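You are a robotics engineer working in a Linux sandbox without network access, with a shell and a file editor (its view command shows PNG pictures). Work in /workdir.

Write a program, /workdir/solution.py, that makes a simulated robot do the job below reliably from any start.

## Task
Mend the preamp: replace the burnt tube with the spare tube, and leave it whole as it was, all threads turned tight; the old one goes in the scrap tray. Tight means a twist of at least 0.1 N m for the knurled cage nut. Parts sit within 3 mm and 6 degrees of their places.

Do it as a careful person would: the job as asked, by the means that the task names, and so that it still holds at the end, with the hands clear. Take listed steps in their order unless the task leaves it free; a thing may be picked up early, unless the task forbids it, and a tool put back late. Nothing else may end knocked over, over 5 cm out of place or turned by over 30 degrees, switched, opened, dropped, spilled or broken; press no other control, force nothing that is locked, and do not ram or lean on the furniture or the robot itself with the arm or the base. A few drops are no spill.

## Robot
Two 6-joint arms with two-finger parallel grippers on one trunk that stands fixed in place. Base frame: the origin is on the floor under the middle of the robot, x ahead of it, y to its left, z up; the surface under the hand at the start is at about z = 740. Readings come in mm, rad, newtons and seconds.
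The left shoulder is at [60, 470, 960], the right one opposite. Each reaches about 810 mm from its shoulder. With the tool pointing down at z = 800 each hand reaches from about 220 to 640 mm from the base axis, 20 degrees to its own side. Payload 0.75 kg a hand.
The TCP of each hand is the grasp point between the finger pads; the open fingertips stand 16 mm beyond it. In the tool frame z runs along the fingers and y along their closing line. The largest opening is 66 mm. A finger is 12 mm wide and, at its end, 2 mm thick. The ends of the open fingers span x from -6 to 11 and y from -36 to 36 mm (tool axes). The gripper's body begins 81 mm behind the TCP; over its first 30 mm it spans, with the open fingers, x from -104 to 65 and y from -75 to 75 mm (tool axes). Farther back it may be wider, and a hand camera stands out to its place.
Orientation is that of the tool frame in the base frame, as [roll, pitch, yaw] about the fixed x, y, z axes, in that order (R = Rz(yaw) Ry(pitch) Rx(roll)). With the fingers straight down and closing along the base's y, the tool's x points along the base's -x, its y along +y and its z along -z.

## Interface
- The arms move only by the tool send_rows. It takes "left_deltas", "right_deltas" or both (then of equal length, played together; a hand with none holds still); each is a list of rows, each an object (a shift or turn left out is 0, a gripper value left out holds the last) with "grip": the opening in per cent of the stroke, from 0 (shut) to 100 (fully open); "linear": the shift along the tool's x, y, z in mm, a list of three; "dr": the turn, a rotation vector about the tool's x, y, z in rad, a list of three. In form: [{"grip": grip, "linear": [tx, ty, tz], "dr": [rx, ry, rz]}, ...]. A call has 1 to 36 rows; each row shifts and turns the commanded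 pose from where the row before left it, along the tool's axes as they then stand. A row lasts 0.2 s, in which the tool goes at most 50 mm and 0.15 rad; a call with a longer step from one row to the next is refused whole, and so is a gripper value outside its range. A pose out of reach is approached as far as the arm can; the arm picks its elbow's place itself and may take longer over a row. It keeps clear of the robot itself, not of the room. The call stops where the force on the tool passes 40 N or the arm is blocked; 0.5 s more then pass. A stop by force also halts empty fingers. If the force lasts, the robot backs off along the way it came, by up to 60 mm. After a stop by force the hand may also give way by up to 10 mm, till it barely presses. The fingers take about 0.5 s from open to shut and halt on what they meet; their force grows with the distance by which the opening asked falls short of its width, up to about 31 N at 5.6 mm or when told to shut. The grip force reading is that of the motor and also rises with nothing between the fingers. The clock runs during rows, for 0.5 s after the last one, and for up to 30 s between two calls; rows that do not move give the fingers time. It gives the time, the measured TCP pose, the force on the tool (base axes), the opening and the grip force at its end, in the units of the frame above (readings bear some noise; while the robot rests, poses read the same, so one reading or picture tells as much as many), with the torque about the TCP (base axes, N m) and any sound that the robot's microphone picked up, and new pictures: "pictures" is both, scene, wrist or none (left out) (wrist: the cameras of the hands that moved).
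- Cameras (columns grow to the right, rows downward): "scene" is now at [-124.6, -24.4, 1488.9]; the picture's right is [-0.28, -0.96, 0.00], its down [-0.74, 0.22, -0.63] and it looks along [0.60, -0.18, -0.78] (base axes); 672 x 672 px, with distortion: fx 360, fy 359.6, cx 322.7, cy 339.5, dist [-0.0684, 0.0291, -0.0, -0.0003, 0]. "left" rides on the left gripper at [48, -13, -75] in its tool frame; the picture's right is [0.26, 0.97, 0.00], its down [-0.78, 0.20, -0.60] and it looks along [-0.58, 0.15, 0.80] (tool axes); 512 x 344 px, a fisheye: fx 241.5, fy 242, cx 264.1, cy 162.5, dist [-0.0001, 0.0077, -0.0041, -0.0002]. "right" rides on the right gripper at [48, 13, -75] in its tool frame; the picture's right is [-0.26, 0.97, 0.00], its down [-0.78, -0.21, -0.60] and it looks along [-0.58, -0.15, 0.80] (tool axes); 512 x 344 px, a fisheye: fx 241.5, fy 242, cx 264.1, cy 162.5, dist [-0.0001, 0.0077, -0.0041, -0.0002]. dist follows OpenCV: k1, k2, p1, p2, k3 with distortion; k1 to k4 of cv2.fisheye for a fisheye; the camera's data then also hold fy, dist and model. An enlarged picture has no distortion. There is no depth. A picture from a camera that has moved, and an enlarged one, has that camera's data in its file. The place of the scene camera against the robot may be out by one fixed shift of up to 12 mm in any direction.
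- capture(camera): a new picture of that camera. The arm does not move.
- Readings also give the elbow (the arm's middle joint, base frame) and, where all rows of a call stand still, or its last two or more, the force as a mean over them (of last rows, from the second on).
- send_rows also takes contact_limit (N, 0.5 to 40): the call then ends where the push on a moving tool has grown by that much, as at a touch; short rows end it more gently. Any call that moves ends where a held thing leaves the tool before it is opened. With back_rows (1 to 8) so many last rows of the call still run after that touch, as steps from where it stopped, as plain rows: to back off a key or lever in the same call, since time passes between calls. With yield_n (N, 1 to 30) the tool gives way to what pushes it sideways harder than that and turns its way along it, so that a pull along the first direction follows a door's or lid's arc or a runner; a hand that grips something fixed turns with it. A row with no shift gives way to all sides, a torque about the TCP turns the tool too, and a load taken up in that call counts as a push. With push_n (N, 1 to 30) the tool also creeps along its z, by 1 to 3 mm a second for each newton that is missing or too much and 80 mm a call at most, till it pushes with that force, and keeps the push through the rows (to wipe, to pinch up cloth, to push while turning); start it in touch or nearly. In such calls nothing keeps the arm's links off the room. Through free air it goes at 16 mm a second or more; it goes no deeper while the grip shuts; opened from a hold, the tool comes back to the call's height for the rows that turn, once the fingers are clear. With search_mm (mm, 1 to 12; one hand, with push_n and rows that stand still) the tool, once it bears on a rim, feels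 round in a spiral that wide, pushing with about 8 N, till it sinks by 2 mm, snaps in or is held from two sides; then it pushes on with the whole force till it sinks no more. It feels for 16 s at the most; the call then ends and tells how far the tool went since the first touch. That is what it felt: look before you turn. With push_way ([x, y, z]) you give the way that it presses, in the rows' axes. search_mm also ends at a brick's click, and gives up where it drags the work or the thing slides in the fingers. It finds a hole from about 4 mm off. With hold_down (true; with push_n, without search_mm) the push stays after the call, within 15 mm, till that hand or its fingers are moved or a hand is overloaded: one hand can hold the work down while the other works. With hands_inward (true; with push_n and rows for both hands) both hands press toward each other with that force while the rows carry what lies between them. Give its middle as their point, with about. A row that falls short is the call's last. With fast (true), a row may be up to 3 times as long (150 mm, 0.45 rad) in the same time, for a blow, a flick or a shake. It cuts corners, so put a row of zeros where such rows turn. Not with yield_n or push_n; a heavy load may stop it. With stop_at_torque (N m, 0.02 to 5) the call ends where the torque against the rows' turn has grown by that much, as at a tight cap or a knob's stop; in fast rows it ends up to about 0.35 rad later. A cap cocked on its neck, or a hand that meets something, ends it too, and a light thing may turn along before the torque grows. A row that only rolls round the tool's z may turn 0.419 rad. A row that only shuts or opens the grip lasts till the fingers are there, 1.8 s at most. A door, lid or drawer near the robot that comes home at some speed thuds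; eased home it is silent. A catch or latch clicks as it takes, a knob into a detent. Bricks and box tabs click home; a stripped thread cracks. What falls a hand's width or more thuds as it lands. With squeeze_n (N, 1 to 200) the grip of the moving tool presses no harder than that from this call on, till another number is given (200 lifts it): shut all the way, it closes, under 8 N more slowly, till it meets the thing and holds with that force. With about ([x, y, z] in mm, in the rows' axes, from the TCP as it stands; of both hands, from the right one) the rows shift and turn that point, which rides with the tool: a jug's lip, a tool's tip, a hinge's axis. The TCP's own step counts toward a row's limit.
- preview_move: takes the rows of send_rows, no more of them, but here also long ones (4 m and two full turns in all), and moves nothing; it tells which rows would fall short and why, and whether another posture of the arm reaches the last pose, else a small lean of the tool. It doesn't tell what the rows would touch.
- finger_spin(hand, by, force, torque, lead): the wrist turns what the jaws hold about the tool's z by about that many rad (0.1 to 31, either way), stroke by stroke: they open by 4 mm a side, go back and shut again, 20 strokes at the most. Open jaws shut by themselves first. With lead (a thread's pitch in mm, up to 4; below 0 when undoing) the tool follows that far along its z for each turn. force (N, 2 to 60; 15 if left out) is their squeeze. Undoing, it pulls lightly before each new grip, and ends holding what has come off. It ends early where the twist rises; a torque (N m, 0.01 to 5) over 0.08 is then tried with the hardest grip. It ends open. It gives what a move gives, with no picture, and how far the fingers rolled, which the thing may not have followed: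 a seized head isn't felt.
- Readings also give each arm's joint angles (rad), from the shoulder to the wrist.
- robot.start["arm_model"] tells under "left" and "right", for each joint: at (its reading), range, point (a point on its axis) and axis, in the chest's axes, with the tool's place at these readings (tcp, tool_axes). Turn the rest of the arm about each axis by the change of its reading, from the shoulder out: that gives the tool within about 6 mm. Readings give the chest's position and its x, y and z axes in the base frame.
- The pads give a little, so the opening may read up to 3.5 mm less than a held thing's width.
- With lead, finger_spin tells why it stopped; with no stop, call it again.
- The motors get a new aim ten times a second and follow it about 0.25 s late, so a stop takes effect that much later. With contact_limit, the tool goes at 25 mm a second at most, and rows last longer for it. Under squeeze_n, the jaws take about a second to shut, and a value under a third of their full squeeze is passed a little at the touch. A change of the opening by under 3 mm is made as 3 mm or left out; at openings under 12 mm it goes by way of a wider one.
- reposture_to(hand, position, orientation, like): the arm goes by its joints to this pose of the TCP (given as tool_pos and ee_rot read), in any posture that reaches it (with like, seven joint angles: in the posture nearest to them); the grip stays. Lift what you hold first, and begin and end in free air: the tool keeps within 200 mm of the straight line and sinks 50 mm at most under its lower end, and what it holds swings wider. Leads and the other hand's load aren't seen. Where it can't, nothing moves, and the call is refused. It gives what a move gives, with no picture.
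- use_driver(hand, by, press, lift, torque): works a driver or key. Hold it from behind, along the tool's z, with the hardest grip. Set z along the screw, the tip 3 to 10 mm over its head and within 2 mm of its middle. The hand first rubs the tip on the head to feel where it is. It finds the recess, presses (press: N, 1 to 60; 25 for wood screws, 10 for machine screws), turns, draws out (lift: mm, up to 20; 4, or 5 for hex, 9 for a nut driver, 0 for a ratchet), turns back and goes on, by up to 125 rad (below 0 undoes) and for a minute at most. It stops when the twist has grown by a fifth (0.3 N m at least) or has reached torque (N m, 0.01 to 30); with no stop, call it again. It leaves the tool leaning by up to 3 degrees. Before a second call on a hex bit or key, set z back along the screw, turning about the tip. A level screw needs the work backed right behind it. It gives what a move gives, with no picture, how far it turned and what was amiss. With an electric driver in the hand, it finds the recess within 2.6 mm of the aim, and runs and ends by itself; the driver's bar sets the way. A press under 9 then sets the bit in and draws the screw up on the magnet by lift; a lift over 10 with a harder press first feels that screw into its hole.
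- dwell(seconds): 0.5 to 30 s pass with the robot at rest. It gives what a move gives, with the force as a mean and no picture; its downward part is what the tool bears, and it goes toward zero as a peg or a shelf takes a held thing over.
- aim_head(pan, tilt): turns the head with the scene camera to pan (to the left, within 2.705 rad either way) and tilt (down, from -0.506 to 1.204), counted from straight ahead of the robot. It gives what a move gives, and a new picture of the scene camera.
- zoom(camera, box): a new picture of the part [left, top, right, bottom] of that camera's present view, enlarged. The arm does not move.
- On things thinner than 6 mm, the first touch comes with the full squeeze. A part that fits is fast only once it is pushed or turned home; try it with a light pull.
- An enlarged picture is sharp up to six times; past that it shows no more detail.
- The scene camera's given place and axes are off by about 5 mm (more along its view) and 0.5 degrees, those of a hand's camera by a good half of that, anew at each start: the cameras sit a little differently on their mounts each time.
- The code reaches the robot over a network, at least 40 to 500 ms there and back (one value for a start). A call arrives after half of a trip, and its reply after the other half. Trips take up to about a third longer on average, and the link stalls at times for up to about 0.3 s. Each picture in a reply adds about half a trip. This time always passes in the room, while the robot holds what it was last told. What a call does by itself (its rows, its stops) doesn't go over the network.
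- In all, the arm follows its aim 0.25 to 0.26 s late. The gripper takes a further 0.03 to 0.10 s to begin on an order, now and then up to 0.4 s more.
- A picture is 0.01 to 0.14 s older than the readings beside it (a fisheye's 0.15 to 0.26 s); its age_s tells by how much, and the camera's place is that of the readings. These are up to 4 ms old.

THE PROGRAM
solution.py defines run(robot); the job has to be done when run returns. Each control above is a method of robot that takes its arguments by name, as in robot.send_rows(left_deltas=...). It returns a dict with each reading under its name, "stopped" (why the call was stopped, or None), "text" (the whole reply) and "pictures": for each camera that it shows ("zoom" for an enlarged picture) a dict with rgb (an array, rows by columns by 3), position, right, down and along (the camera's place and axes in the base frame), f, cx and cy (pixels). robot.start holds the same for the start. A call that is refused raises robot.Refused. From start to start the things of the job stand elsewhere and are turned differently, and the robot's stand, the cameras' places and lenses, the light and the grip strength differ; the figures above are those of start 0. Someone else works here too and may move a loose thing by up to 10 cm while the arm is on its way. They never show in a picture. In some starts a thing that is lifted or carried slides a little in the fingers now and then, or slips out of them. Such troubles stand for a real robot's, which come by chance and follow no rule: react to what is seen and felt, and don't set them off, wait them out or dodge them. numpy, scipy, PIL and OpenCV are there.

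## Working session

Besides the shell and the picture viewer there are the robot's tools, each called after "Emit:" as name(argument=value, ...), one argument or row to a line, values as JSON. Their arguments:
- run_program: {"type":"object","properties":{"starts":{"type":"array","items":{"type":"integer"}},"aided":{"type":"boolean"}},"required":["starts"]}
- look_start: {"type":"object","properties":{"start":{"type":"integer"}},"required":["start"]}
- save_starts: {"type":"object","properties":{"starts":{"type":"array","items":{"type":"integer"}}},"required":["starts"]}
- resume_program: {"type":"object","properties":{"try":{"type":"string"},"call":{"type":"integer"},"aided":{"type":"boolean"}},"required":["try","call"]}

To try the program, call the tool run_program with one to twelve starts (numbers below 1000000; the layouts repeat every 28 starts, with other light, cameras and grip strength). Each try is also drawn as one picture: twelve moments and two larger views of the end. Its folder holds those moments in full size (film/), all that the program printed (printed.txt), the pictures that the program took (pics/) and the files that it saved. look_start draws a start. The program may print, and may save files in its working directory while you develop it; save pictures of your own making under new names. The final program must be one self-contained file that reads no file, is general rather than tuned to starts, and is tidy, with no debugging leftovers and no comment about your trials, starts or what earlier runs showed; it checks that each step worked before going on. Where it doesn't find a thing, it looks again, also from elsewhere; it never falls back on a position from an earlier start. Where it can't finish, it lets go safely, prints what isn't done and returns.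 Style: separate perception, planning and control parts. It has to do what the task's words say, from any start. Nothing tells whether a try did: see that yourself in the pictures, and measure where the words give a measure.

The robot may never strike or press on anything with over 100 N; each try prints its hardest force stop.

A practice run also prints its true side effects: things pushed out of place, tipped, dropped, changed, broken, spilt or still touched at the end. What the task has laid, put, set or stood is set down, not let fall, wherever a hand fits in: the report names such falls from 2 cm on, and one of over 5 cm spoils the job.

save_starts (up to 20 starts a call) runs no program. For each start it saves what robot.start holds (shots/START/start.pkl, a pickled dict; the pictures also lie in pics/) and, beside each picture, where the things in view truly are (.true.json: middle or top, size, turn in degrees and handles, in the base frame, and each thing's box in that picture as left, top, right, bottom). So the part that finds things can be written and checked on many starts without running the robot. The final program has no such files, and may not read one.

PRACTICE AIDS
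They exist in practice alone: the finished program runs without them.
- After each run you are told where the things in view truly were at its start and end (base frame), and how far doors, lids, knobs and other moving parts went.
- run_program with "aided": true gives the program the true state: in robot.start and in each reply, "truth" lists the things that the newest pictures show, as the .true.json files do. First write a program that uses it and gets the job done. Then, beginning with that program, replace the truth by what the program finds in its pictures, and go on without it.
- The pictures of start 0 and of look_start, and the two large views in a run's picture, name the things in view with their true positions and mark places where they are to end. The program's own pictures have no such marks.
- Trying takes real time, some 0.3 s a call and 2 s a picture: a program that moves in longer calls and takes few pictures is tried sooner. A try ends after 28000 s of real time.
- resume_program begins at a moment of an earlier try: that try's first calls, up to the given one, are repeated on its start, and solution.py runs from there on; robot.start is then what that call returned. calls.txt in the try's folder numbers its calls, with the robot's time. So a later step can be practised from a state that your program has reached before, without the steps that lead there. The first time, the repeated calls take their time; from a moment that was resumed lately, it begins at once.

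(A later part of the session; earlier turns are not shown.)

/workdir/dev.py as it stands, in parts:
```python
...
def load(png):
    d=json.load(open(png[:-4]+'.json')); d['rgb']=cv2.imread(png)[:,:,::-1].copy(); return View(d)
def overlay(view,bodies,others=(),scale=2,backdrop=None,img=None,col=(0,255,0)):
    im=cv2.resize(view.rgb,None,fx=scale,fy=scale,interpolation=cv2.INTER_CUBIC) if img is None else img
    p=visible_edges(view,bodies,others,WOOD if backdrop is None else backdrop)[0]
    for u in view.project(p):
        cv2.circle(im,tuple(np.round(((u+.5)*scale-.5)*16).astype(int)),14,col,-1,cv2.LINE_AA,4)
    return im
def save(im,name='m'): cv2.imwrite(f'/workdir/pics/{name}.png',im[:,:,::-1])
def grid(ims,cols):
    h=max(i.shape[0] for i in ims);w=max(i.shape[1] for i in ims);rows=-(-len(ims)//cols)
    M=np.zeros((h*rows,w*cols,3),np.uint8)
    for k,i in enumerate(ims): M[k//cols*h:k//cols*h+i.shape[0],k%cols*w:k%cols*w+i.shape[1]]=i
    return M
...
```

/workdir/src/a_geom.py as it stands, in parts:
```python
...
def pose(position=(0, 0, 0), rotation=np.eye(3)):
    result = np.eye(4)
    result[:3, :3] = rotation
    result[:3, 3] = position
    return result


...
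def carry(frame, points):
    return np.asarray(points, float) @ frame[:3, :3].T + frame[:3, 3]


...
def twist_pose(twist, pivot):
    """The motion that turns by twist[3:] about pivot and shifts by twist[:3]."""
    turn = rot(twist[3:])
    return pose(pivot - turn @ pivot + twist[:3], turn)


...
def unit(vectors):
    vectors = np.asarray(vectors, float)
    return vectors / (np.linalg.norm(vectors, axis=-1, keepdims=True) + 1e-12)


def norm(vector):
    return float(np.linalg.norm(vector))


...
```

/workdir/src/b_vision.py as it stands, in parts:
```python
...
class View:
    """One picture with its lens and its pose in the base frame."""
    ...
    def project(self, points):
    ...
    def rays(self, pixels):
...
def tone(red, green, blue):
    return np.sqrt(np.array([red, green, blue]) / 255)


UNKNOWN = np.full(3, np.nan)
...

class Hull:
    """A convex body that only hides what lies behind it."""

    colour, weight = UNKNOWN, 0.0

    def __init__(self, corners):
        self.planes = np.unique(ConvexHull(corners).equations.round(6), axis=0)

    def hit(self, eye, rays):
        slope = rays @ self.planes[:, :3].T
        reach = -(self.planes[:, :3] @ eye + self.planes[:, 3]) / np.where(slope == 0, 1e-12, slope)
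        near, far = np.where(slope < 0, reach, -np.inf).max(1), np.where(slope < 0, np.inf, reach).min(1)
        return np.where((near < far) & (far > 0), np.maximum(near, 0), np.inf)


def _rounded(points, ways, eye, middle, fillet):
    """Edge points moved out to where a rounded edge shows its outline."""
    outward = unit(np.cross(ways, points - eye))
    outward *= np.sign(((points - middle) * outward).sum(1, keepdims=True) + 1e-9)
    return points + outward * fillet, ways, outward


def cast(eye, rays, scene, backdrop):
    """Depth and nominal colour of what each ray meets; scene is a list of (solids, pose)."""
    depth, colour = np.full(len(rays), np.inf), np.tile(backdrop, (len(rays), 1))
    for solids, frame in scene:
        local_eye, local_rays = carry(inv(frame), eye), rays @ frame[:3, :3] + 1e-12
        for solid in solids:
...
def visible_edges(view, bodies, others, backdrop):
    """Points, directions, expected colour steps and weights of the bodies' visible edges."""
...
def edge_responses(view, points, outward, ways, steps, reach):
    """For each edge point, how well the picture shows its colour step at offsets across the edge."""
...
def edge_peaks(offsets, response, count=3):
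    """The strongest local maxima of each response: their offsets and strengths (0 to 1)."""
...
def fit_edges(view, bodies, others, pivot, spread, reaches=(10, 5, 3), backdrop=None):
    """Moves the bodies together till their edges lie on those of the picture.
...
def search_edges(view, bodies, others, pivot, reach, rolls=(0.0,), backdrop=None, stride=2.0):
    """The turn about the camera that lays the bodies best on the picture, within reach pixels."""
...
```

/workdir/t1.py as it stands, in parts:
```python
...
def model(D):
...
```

View /workdir/pics/m.png

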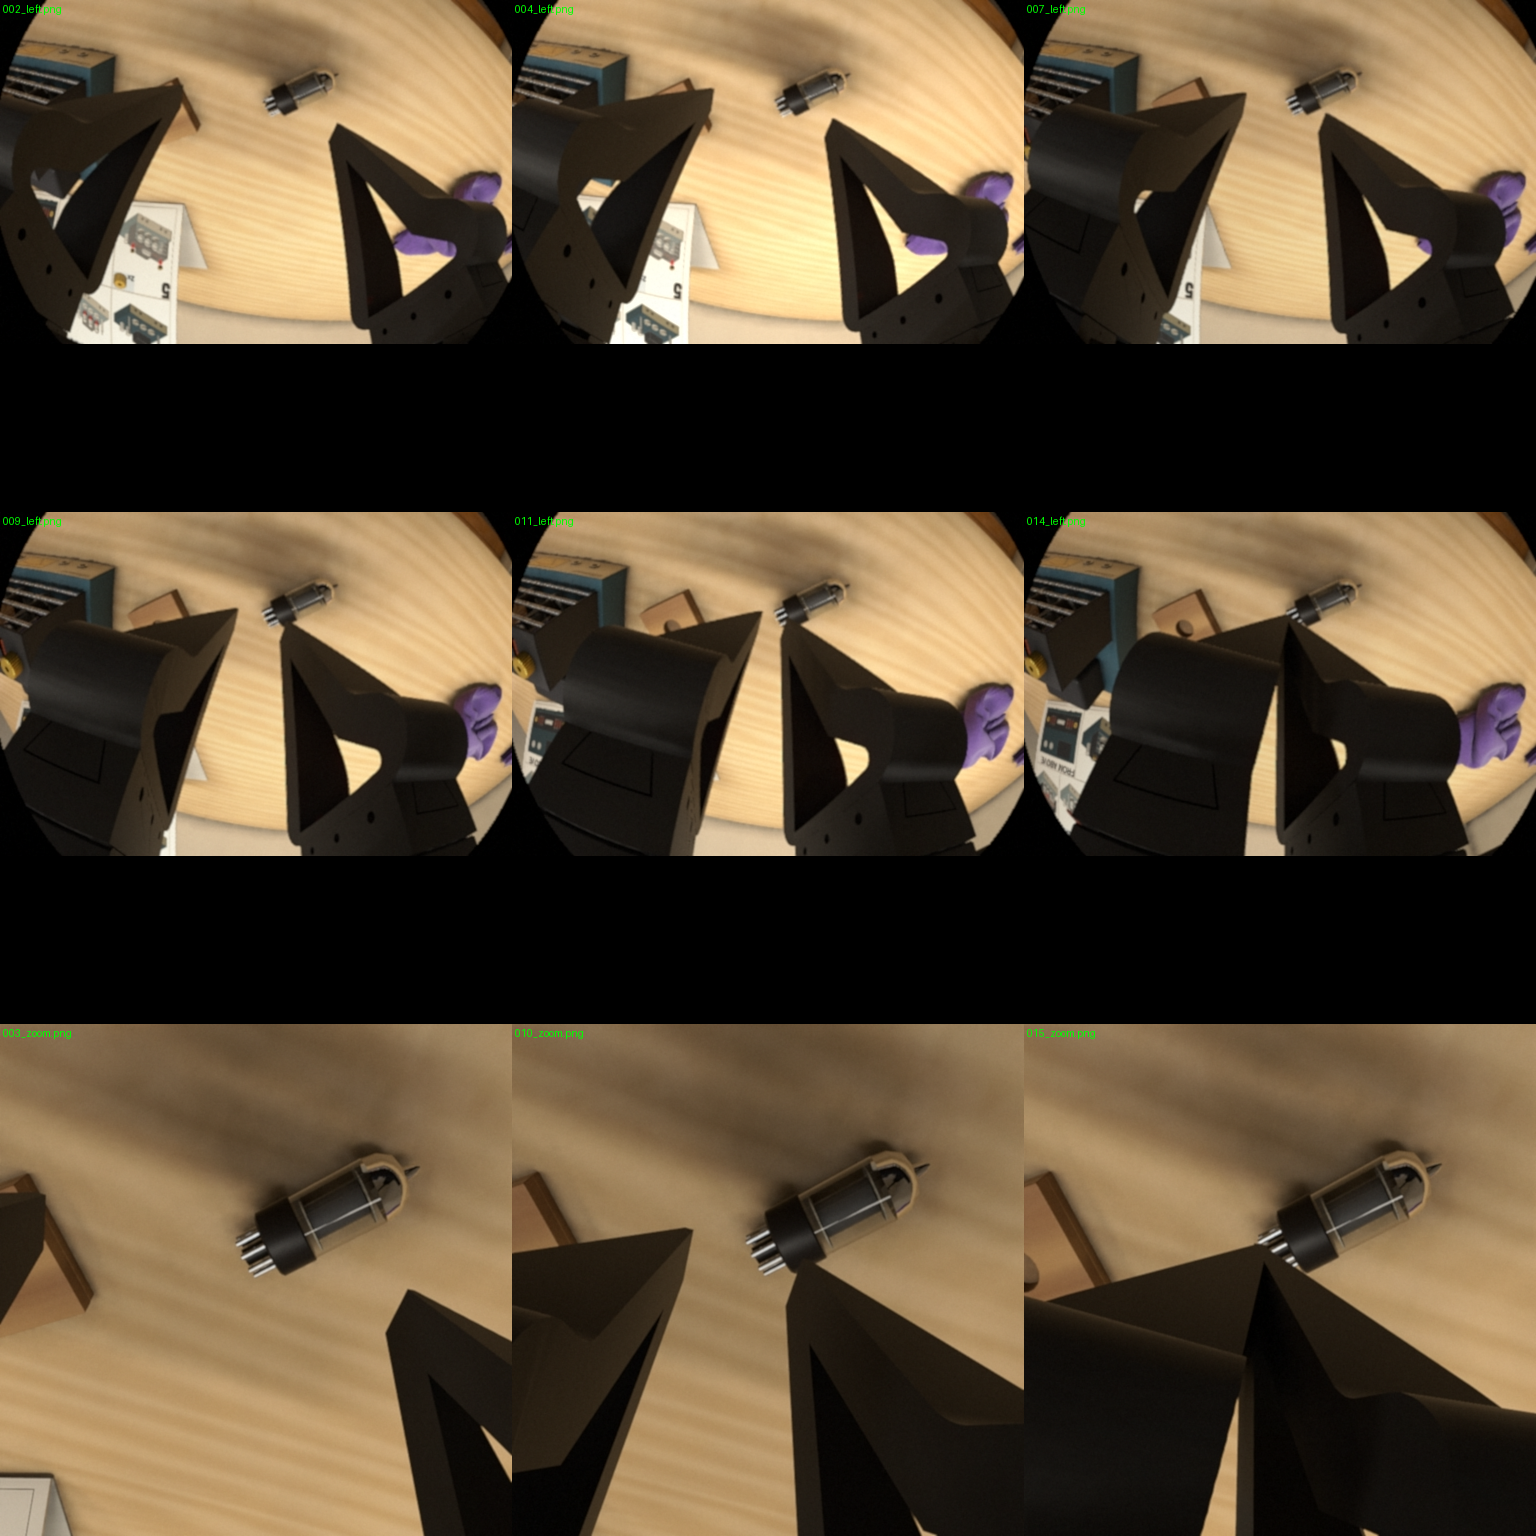

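```bash
cd /workdir; cat > t4.py <<'E'
from dev import *
log=pickle.load(open('runs/006_start1/log.pkl','rb'))
def toolview(r,cam='left',side='left'):
    v=View(r['pictures'][cam]); T=pose(r[side+'_tool_pos'],Rotation.from_euler('xyz',r[side+'_ee_rot']).as_matrix()); v.frame=inv(T)@v.frame; return v
V={}
for i,w in zip((1,3,5,7,9,11),(66.1,50,32.9,20,10.1,0)):
    V[w]=toolview(log[i]); z=View(log[i+1]['pictures']['zoom']); z.frame=V[w].frame; V['z',w]=z
print(V[0].frame)
def tri(obs):
    A=[];b=[]
    for key,sg,px in obs:
        v=V[key]; w=key[1] if isinstance(key,tuple) else key
        r=v.rays(np.array(px,float)); e=v.eye.copy(); e[1]*=sg; r[1]*=sg; e[1]-=w/2
        M=np.eye(3)-np.outer(r,r); A.append(M); b.append(M@e)
    A=np.vstack(A);b=np.concatenate(b); p=np.linalg.lstsq(A,b,rcond=None)[0]; return p,np.abs(A@p-b).max()
if __name__=='__main__':
    print('tip far',tri([(('z',66.1),-1,(45,171)),(('z',66.1),1,(407,266)),(('z',20),-1,(181,205)),(('z',20),1,(290,237))]))
    print('tip near',tri([(('z',66.1),-1,(44,224)),(('z',66.1),1,(387,309)),(('z',20),-1,(172,256)),(('z',20),1,(274,283))]))
    print('base inner',tri([(66.1,-1,(95,290)),(66.1,1,(356,327)),(32.9,-1,(148,307)),(32.9,1,(312,336))]))
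    print('knee',tri([(32.9,-1,(113,120)),(0,-1,(170,128))]),tri([(32.9,1,(418,196)),(0,1,(345,178))]))
    ims=[cv2.resize(V[k].rgb,None,fx=2,fy=2,interpolation=cv2.INTER_CUBIC) for k in (66.1,20)]
    ims=[(255*(i/255.)**.5).astype(np.uint8) for i in ims]
    z=[(255*(View(log[i]['pictures']['zoom']).rgb[200:,:]/255.)**.6).astype(np.uint8) for i in (13,14)]
    save(np.vstack([grid(ims,2)[:,:2048],np.pad(grid(z,2),((0,0),(0,2048-1344),(0,0)))]))
E
python3 t4.py
```

```text
[[  0.25  -0.78  -0.58  48.36]
 [  0.97   0.2    0.15 -11.76]
 [ -0.    -0.6    0.8  -75.59]
 [  0.     0.     0.     1.  ]]
tip far (array([ 8.28,  2.33, 24.41]), np.float64(2.6535867438897327))
tip near (array([-1.91,  2.  , 23.3 ]), np.float64(2.6213052402050123))
base inner (array([-31.52,  12.25, -54.98]), np.float64(2.1631915253761065))
knee (array([ 16.34,  27.42, -25.62]), np.float64(0.33284455557250325)) (array([ 29.37,   5.78, -49.05]), np.float64(0.13916628261658648))
```

View /workdir/pics/m.png

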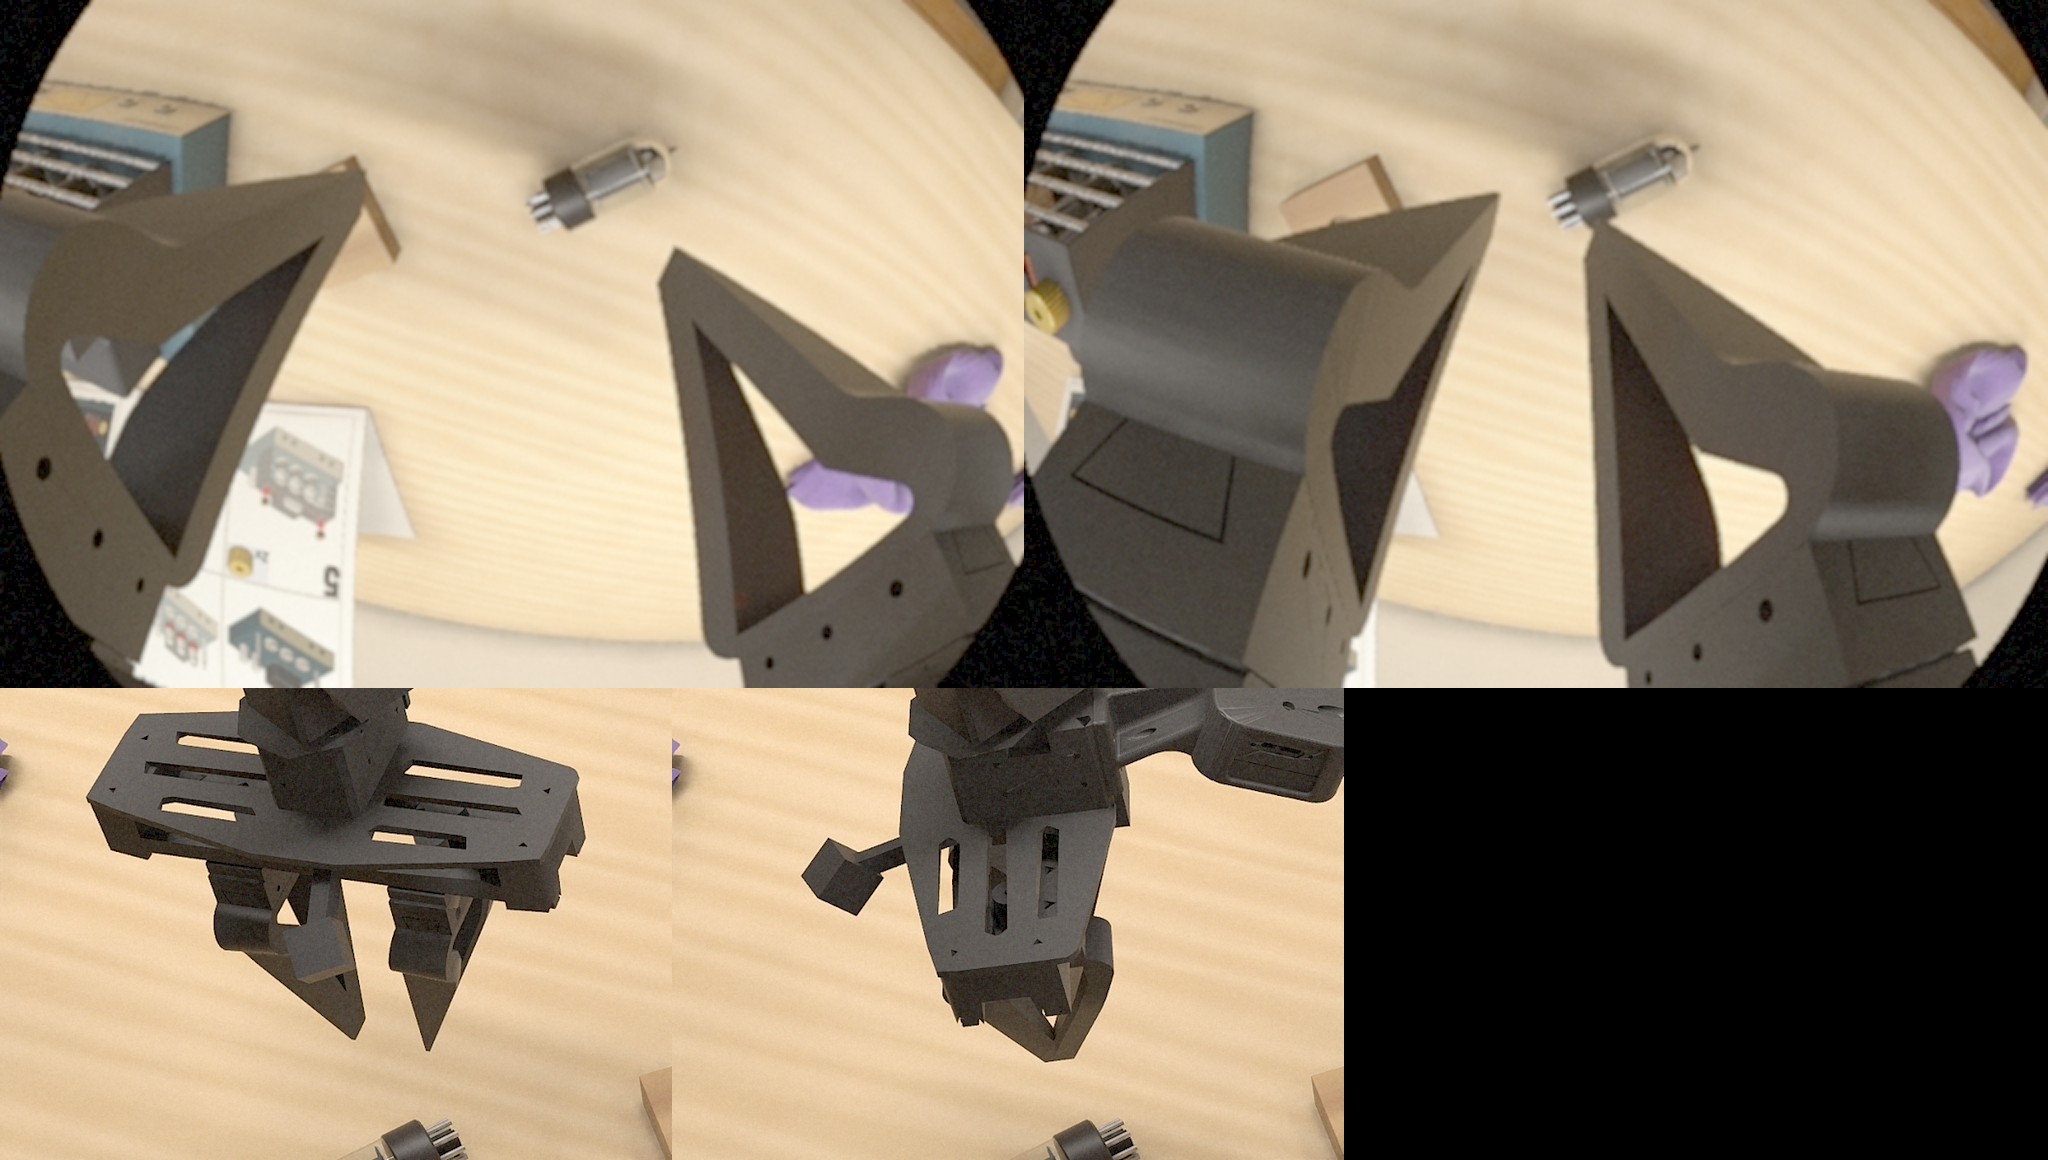

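```bash
cd /workdir; python3 - <<'E'
import re
s=open('src/b_vision.py').read()
old=s[s.index('class Hull:'):s.index('def _rounded')]
new='''class Hull:
    """A convex body; the ridges, pairs of corner numbers, are the edges that may be fitted."""

    fillet = 0.0

    def __init__(self, corners, colour=UNKNOWN, ridges=()):
        self.corners, self.colour, self.ridges = np.array(corners, float), colour, ridges
        self.weight = 1.0 if ridges else 0.0
        self.planes = np.unique(ConvexHull(self.corners).equations.round(6), axis=0)

    def hit(self, eye, rays):
        slope = rays @ self.planes[:, :3].T
        reach = -(self.planes[:, :3] @ eye + self.planes[:, 3]) / np.where(slope == 0, 1e-12, slope)
        near, far = np.where(slope < 0, reach, -np.inf).max(1), np.where(slope < 0, np.inf, reach).min(1)
        return np.where((near < far) & (far > 0), np.maximum(near, 0), np.inf)

    def edges(self, eye, spacing):
        points, ways = [], []
        for ridge in self.ridges:
            start, end = self.corners[list(ridge)]
            count = int(norm(end - start) / spacing) + 1
            points.append(start + np.outer((np.arange(count) + 1) / (count + 1), end - start))
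            ways.append(np.tile(unit(end - start), (count, 1)))
        return _rounded(np.vstack(points), np.vstack(ways), eye, self.corners.mean(0), 0.0)


'''
open('src/b_vision.py','w').write(s.replace(old,new))
E
cat > bundle.py <<'E'
from dev import *
from scipy.spatial import cKDTree
def allpts(view,bodies):
    out=[]
    for solids,frame in bodies:
        eye=carry(inv(frame),view.eye); sp=float(np.clip(6*norm(eye)/view.focal[0],1.5,4.0))
        for s in solids:
            if s.weight: out.append(carry(frame,s.edges(eye,sp)[0]))
    return out
def bundle(items,D,free,sched=(6,4,3,3,2.5,2.5),dsig=3.0,backdrop=None,verbose=True):
    """items: dict(view, model=f(D)->(bodies,others), key, pivot, spread); moves view.frame"""
    D=dict(D);D0=dict(D); keys=sorted({i['key'] for i in items},key=str); nk=len(free)
    tw={k:np.zeros(6) for k in keys}
    for reach in sched:
        H=np.zeros((nk+6*len(keys),)*2);g=np.zeros(len(H));stats=[]
        for it in items:
            v=it['view'];bodies,others=it['model'](D)
            p,o,w,st,wt=visible_edges(v,bodies,others,WOOD if backdrop is None else backdrop)
            if len(p)<6: stats.append(0);continue
            px,ac,off,resp=edge_responses(v,p,o,w,st,reach); pl,s=edge_peaks(off,resp)
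            width=max(.7,reach*.3); b=s*np.exp(-.5*(pl/width)**2); b/=b.sum(1,keepdims=True)+.15
            sh=b.sum(1); goal=(b*pl).sum(1)/(sh+1e-9); tr=sh*wt/2
            stats.append(float((s*(np.abs(pl)<1.3)).max(1).mean())); it['support']=stats[-1]
            sl=np.stack([((v.project(p+.01*a)-px)*ac).sum(1)*100 for a in np.eye(3)],1)
            base=allpts(v,bodies); idx=cKDTree(np.vstack(base)).query(p)[1]
            J=np.zeros((len(p),len(H)))
            for k,n in enumerate(free):
                E=dict(D);E[n]+=1e-3; q=allpts(v,it['model'](E)[0])
                dp=np.vstack([(a-b_) if a.shape==b_.shape else 0*b_ for a,b_ in zip(q,base)])[idx]/1e-3
                J[:,k]=(dp*sl).sum(1)
            k=nk+6*keys.index(it['key']); J[:,k:k+6]=np.c_[sl,np.cross(p-it['pivot'],sl)]
            H+=J.T@(J*tr[:,None]); g+=J.T@(tr*goal)
        for k,n in enumerate(free): H[k,k]+=dsig**-2; g[k]-=(D[n]-D0[n])*dsig**-2
        for k in keys:
            it=[i for i in items if i['key']==k][0]; j=nk+6*keys.index(k); pr=np.array(it['spread'],float)**-2
            H[j:j+6,j:j+6]+=np.diag(pr); g[j:j+6]-=pr*tw[k]
        x=np.linalg.solve(H,g)*1.3
        for k,n in enumerate(free): D[n]+=x[k]
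        for it in items:
            j=nk+6*keys.index(it['key']); it['view'].frame=inv(twist_pose(x[j:j+6],it['pivot']))@it['view'].frame
        for k in keys: j=nk+6*keys.index(k); tw[k]+=x[j:j+6]
        if verbose: print(reach,'support',round(np.mean(stats),3))
    sd=np.sqrt(np.diag(np.linalg.inv(H)))
    print(' '.join(f'{n}={D[n]:.2f}({sd[k]:.2f})' for k,n in enumerate(free)))
    return D,tw
E
cat > t5.py <<'E'
from bundle import *
import dev,bundle as B
dev.WOOD=B.WOOD=WOOD=tone(225,180,125)
BLACK=tone(35,32,28)
def toolview(r,cam,side):
    v=View(r['pictures'][cam]); T=pose(r[side+'_tool_pos'],Rotation.from_euler('xyz',r[side+'_ee_rot']).as_matrix()); v.frame=inv(T)@v.frame; return v
def fing(D,w):
    out=[]
    for s in (-1,1):
        c=[(D['x0'],0,D['zt']),(D['x1'],0,D['zt']),(D['x0'],D['t'],D['zt']),(D['x1'],D['t'],D['zt']),(D['xa'],D['ya'],-40),(D['xc'],D['ya'],-40),(D['xa'],D['yb'],-40),(D['xb'],D['yb'],-40)]
        c=np.array(c); c[:,1]=s*(c[:,1]+w/2+D['y0'])
        bump=np.array([(x,s*(y+w/2),z) for y in (2,30) for x,z in ((14,-20),(24,-26),(30,-36),(30,-46),(22,-80),(-22,-80),(-30,-42))])
        out+=[Hull(c,BLACK,[(0,1),(0,4),(3,7)]),Hull(bump)]
    return [(out,np.eye(4))],[]
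D=dict(x0=-2,x1=9,zt=17,t=2,xa=-24,ya=3,xc=22,xb=22,yb=30,y0=0)
if __name__=='__main__':
    items=[]
    for s in range(14):
        r=pickle.load(open(f'shots/{s}/start.pkl','rb'))
        for c in ('left','right'):
            v=toolview(r,c,c); w=r[c+'_grip_width']
            if s<5: print(s,c,v.eye,v.frame[:3,2],v.focal,v.centre)
            items.append(dict(view=v,model=lambda D,w=w:fing(D,w),key=(s,c),pivot=v.eye.copy(),spread=[2,2,2,.005,.005,.005]))
    log=pickle.load(open('runs/006_start1/log.pkl','rb'))
    for i,w in zip((1,3,5,7,9),(66.1,50,32.9,20,10.1)):
        v=toolview(log[i],'left','left'); print(v.eye); v.frame=items[2]['view'].frame.copy(); z=View(log[i+1]['pictures']['zoom']); z.frame=v.frame.copy()
        for u in (v,z): items.append(dict(view=u,model=lambda D,w=w:fing(D,w),key=(1,'left'),pivot=items[2]['pivot'],spread=items[2]['spread']))
    D,tw=bundle(items,D,[k for k in D if k!='xc'],sched=(20,20,15,15,10,10,8,6,6,4,4,3,3,3,3))
    print(np.array(list(tw.values()))[:,:3].T)
    print([round(i['support'],2) for i in items])
    save(grid([overlay(items[k]['view'],*items[k]['model'](D),scale=1) for k in (0,1,7,30,32,34,29,35,37)],3))
E
python3 t5.py
```

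```text
0 left [ 47.73 -11.83 -75.22] [-0.58  0.15  0.8 ] [241.5 242. ] [264.1 162.5]
0 right [ 48.75  12.79 -74.24] [-0.58 -0.15  0.8 ] [241.5 242. ] [264.1 162.5]
1 left [ 48.51 -11.88 -75.54] [-0.58  0.15  0.8 ] [241.5 242. ] [264.1 162.5]
1 right [ 48.6   12.79 -74.7 ] [-0.58 -0.15  0.8 ] [241.5 242. ] [264.1 162.5]
2 left [ 47.46 -12.48 -75.26] [-0.58  0.15  0.8 ] [241.5 242. ] [264.1 162.5]
2 right [ 48.48  12.98 -74.9 ] [-0.58 -0.15  0.8 ] [241.5 242. ] [264.1 162.5]
3 left [ 48.52 -11.62 -75.39] [-0.58  0.15  0.8 ] [241.5 242. ] [264.1 162.5]
3 right [ 48.5   12.63 -74.77] [-0.58 -0.15  0.8 ] [241.5 242. ] [264.1 162.5]
4 left [ 48.11 -12.03 -75.32] [-0.58  0.15  0.8 ] [241.5 242. ] [264.1 162.5]
4 right [ 48.75  12.74 -74.77] [-0.58 -0.15  0.8 ] [241.5 242. ] [264.1 162.5]
[ 48.66 -11.51 -75.56]
[ 48.46 -11.61 -75.56]
[ 48.52 -11.76 -75.59]
[ 48.52 -11.76 -75.59]
[ 48.36 -11.76 -75.69]
20 support 0.152
20 support 0.247
15 support 0.448
15 support 0.65
10 support 0.73
10 support 0.819
8 support 0.831
6 support 0.861
6 support 0.867
4 support 0.871
4 support 0.874
3 support 0.876
3 support 0.875
3 support 0.875
3 support 0.875
x0=-1.13(0.39) x1=8.40(0.43) zt=14.98(0.41) t=2.42(0.68) xa=-20.79(0.47) ya=5.44(0.16) xb=19.06(0.69) yb=27.45(2.07) y0=-0.03(0.05)
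[[ 5.44  1.5   3.64 -0.93 -2.81 -2.56 -3.3   0.03  4.69 -1.69  3.73 -0.37  1.65 -2.53 -1.02  0.55 -0.49  2.33 -2.41  0.18 -2.06 -0.96  0.53 -0.34 -0.86  2.   -2.
  -1.71]
 [ 1.3   2.63 -2.42 -1.07  0.26  0.81  1.59  1.72  0.23  2.25  0.47 -2.47  1.6  -2.83 -1.54 -1.01  0.24  0.12 -2.43  1.63  1.58  1.75 -0.05 -2.13  1.49 -1.68 -1.06
  -0.94]
 [-6.92  0.82  0.1   2.    1.3   2.94  1.07  1.79 -9.97  0.57 -1.07  3.04 -1.    5.04  2.78  3.06 -0.22 -3.55  0.02 -2.12  0.64 -0.69 -4.82 -0.22 -0.21  3.53 -3.46
   3.47]]
[0.89, 0.85, 0.84, 0.91, 0.87, 0.83, 0.81, 0.93, 0.88, 0.84, 0.88, 0.83, 0.73, 0.87, 0.78, 0.83, 0.77, 0.59, 0.84, 0.84, 0.86, 0.91, 0.85, 0.9, 0.92, 0.86, 0.81, 0.92, 0.95, 0.96, 0.97, 0.96, 0.99, 0.99, 0.97, 0.97, 0.93, 0.93]
```

View /workdir/pics/m.png

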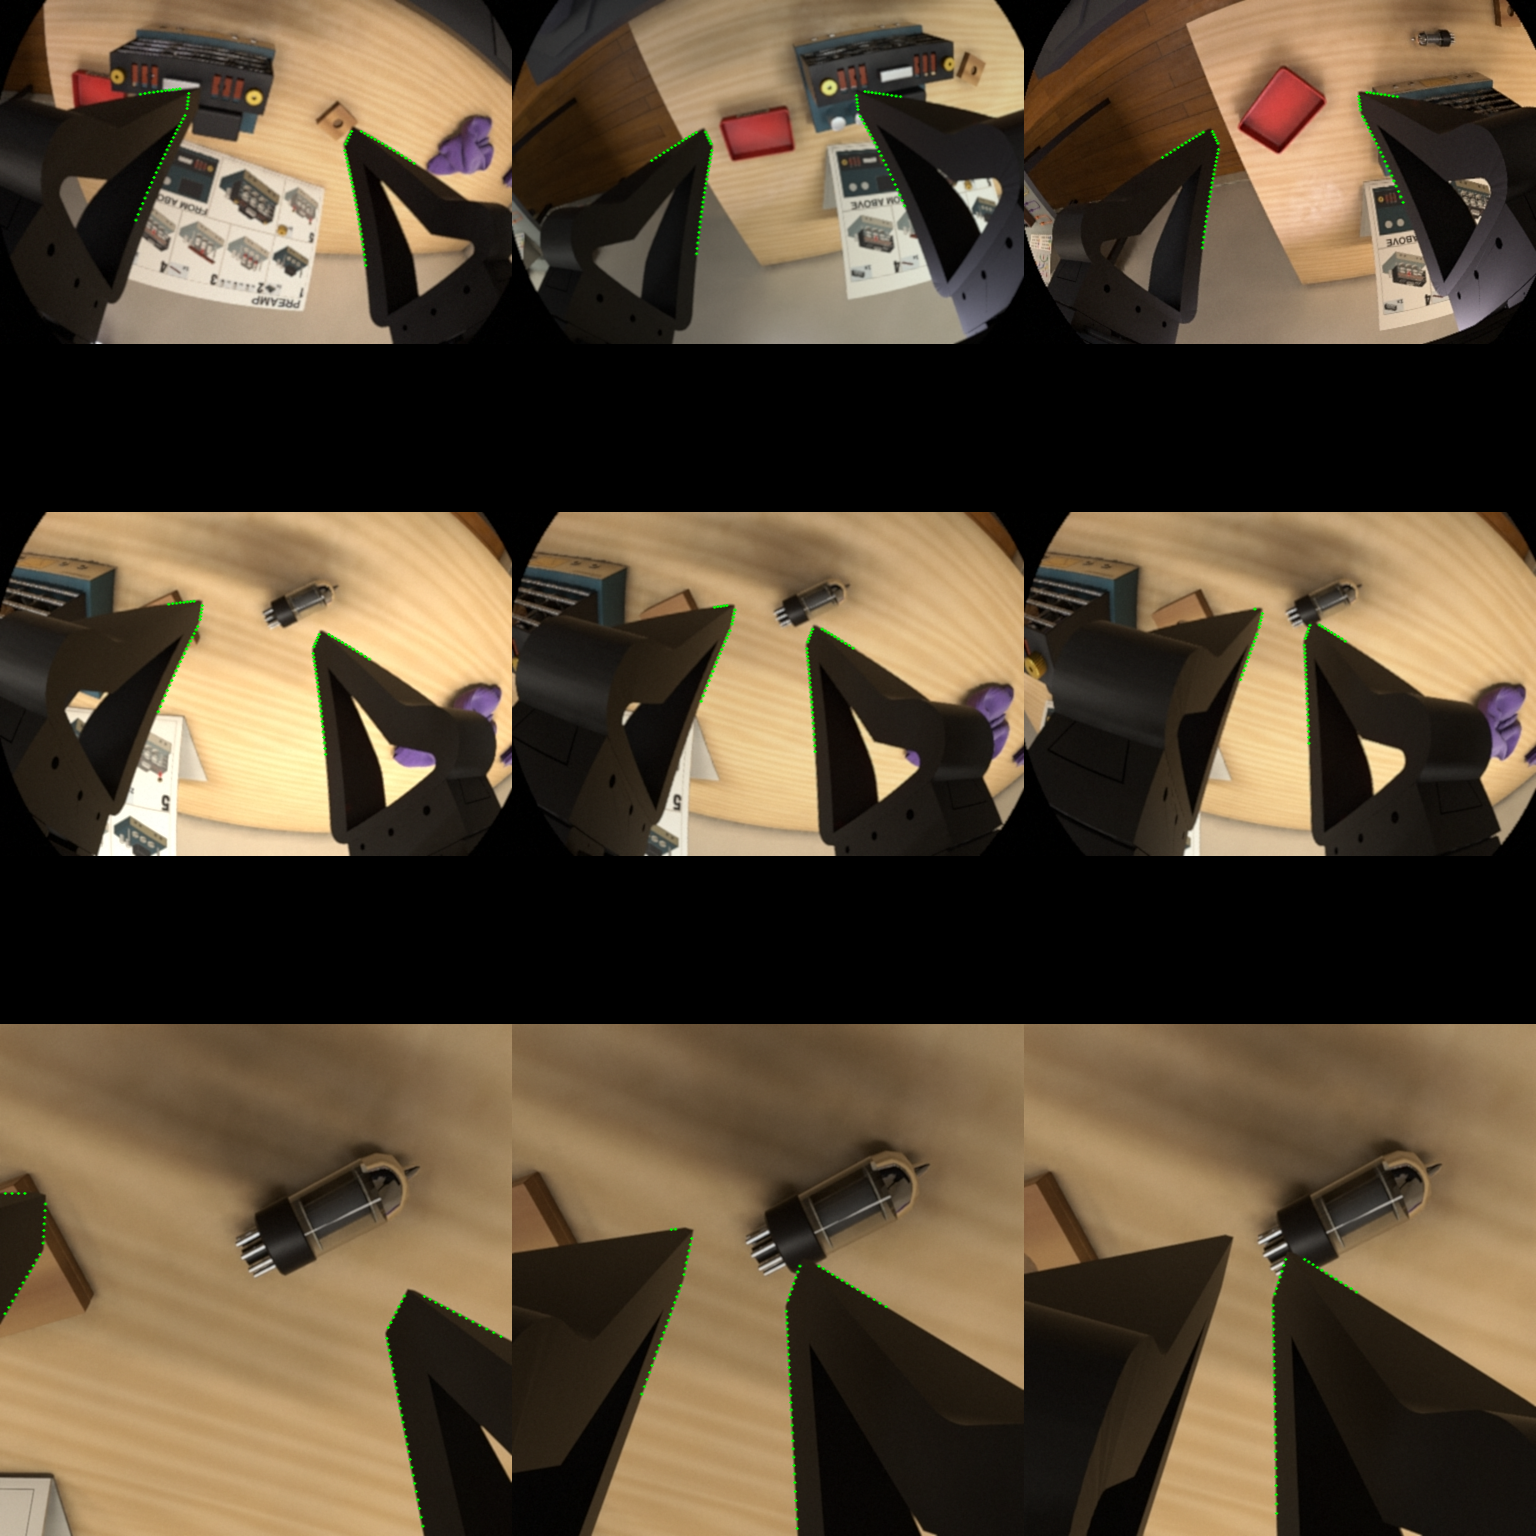

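```bash
cd /workdir; cat > src/b2_parts.py <<'E'

# ======================================================================
# Perception: models of the things
# ======================================================================

WOOD, BLACK, TEAL = tone(225, 180, 125), tone(40, 37, 40), tone(50, 75, 85)
RED, GOLD, SILVER, CREAM = tone(140, 58, 40), tone(190, 145, 40), tone(190, 180, 175), tone(140, 115, 85)


def finger_solids(opening, colour=UNKNOWN, margin=0.0):
    """Both fingers in the tool frame, grown by margin."""
    solids = []
    for side in (-1, 1):
        wedge = np.array([(-1.1, 0, 15), (8.4, 0, 15), (-1.1, 2.4, 15), (8.4, 2.4, 15),
                          (-20.8, 5.4, -40), (19, 5.4, -40), (-20.8, 27.5, -40), (19, 27.5, -40)])
        wedge += margin * np.array([(x, y, z) for z in (1, 0) for y in (-1, 1) for x in (-1, 1)])
        root = np.array([(x, y, z) for y in (5, 29) for x, z in
                         ((17, -32), (25, -33), (30, -39), (30, -48), (22, -80), (-28, -80), (-28, -52), (-21, -38))],
                        float)
        for corners in (wedge, root):
            corners[:, 1] = side * (corners[:, 1] + opening / 2)
        solids += [Hull(wedge, colour, () if margin else ((0, 1), (0, 4), (3, 7))), Hull(root)]
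    return solids

E
mv src/b2_parts.py src/bb_parts.py; mv src/b_vision.py src/ba_vision.py
cat > t6.py <<'E'
from bundle import *
import t1,t5
D=dict(t1.D)
MOUNT={}
for c in ('left','right'):
    fr=[t5.toolview(pickle.load(open(f'shots/{s}/start.pkl','rb')),c,c).frame for s in range(14)]
    MOUNT[c]=pose(np.mean([f[:3,3] for f in fr],0),Rotation.from_matrix([f[:3,:3] for f in fr]).mean().as_matrix()); print(MOUNT[c])
FS=finger_solids(66,margin=2.5)
if __name__=='__main__':
    items=[]
    for run,c in (('007_start1',(407,60)),('007_start7',(407,10)),('007_start0',(357,-40)),('005_start1',(407,60))):
        P=pose((*c,740))
        for f in sorted(glob.glob(f'runs/{run}/pics/*.png'))[3:]:
            if 'scene' in f: continue
            v=load(f); side='left' if 'left' in f else 'right' if 'right' in f else None
            read=v.frame.copy(); m=t1.model(D); piv=carry(P,[20,0,110])
            others=lambda v=v,side=side: [(FS,v.frame@inv(MOUNT[side]))] if side else []
            v.frame=inv(search_edges(v,[(m,P)],others(),piv,40 if side else 60,rolls=(-.07,0,.07) if side else (0,)))@v.frame
            for it in range(2):
                F=fit_edges(v,[(m,P)],others(),piv,[10,10,10,.05,.05,.05],reaches=(10,6,3)); v.frame=inv(F.motion)@v.frame
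            if F.support>.45 and F.count>200:
                items.append(dict(view=v,model=lambda D,P=P,others=others:([(t1.model(D),P)],others()),key=f,pivot=piv,spread=[10,10,10,.05,.05,.05],read=read,P=P))
            else: print('skip',f,F.count,F.support)
    print(len(items))
    D,tw=bundle(items,D,[k for k in D if k not in('cgy',)],sched=(6,6,4,4,3,3,2.5))
    pickle.dump((D,[(i['key'],i['view'].frame,i['read'],i['support']) for i in items]),open('cams2.pkl','wb'))
    save(grid([overlay(items[k]['view'],*items[k]['model'](D),scale=1.5)[:516,:768] for k in (0,6,25,40)],2))
E
time python3 t6.py
```

```text
[[  0.26  -0.78  -0.58  47.9 ]
 [  0.97   0.21   0.15 -12.48]
 [  0.    -0.6    0.8  -75.36]
 [  0.     0.     0.     1.  ]]
[[ -0.26  -0.78  -0.58  48.41]
 [  0.97  -0.21  -0.15  12.93]
 [  0.    -0.6    0.8  -74.63]
 [  0.     0.     0.     1.  ]]
skip runs/005_start1/pics/019_left.png 175 0.3563653383626933
skip runs/005_start1/pics/029_left.png 144 0.8110756699419377
skip runs/005_start1/pics/034_left.png 9 0.9783231274882037
skip runs/005_start1/pics/048_right.png 65 0.989972321451596
skip runs/005_start1/pics/049_right.png 177 0.2923586074439019
110
6 support 0.669
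6 support 0.691
4 support 0.729
4 support 0.742
3 support 0.753
3 support 0.756
2.5 support 0.757
cf=-39.35(0.07) cb=115.85(0.15) cw=109.95(0.04) ch=50.36(0.09) tx0=60.88(0.10) tx1=107.69(0.12) ty0=7.23(0.05) ty1=82.72(0.06) th=95.78(0.14) kx=85.92(0.10) ky1=-35.35(0.06) ky2=-75.23(0.06) kr=12.05(0.03) kh=90.26(0.13) hx=6.52(0.04) hy=22.98(0.04) hz=152.40(0.09) sx=12.94(0.03) s1=39.72(0.02) s2=53.97(0.02) s3=67.89(0.02) sw=3.73(0.01) cgx=27.98(0.02) pt=0.13(0.03) nr=9.64(0.02) bx=12.56(0.04) bz=132.53(0.18)
real	1m37.743s
user	2m45.804s
sys	0m1.689s
```

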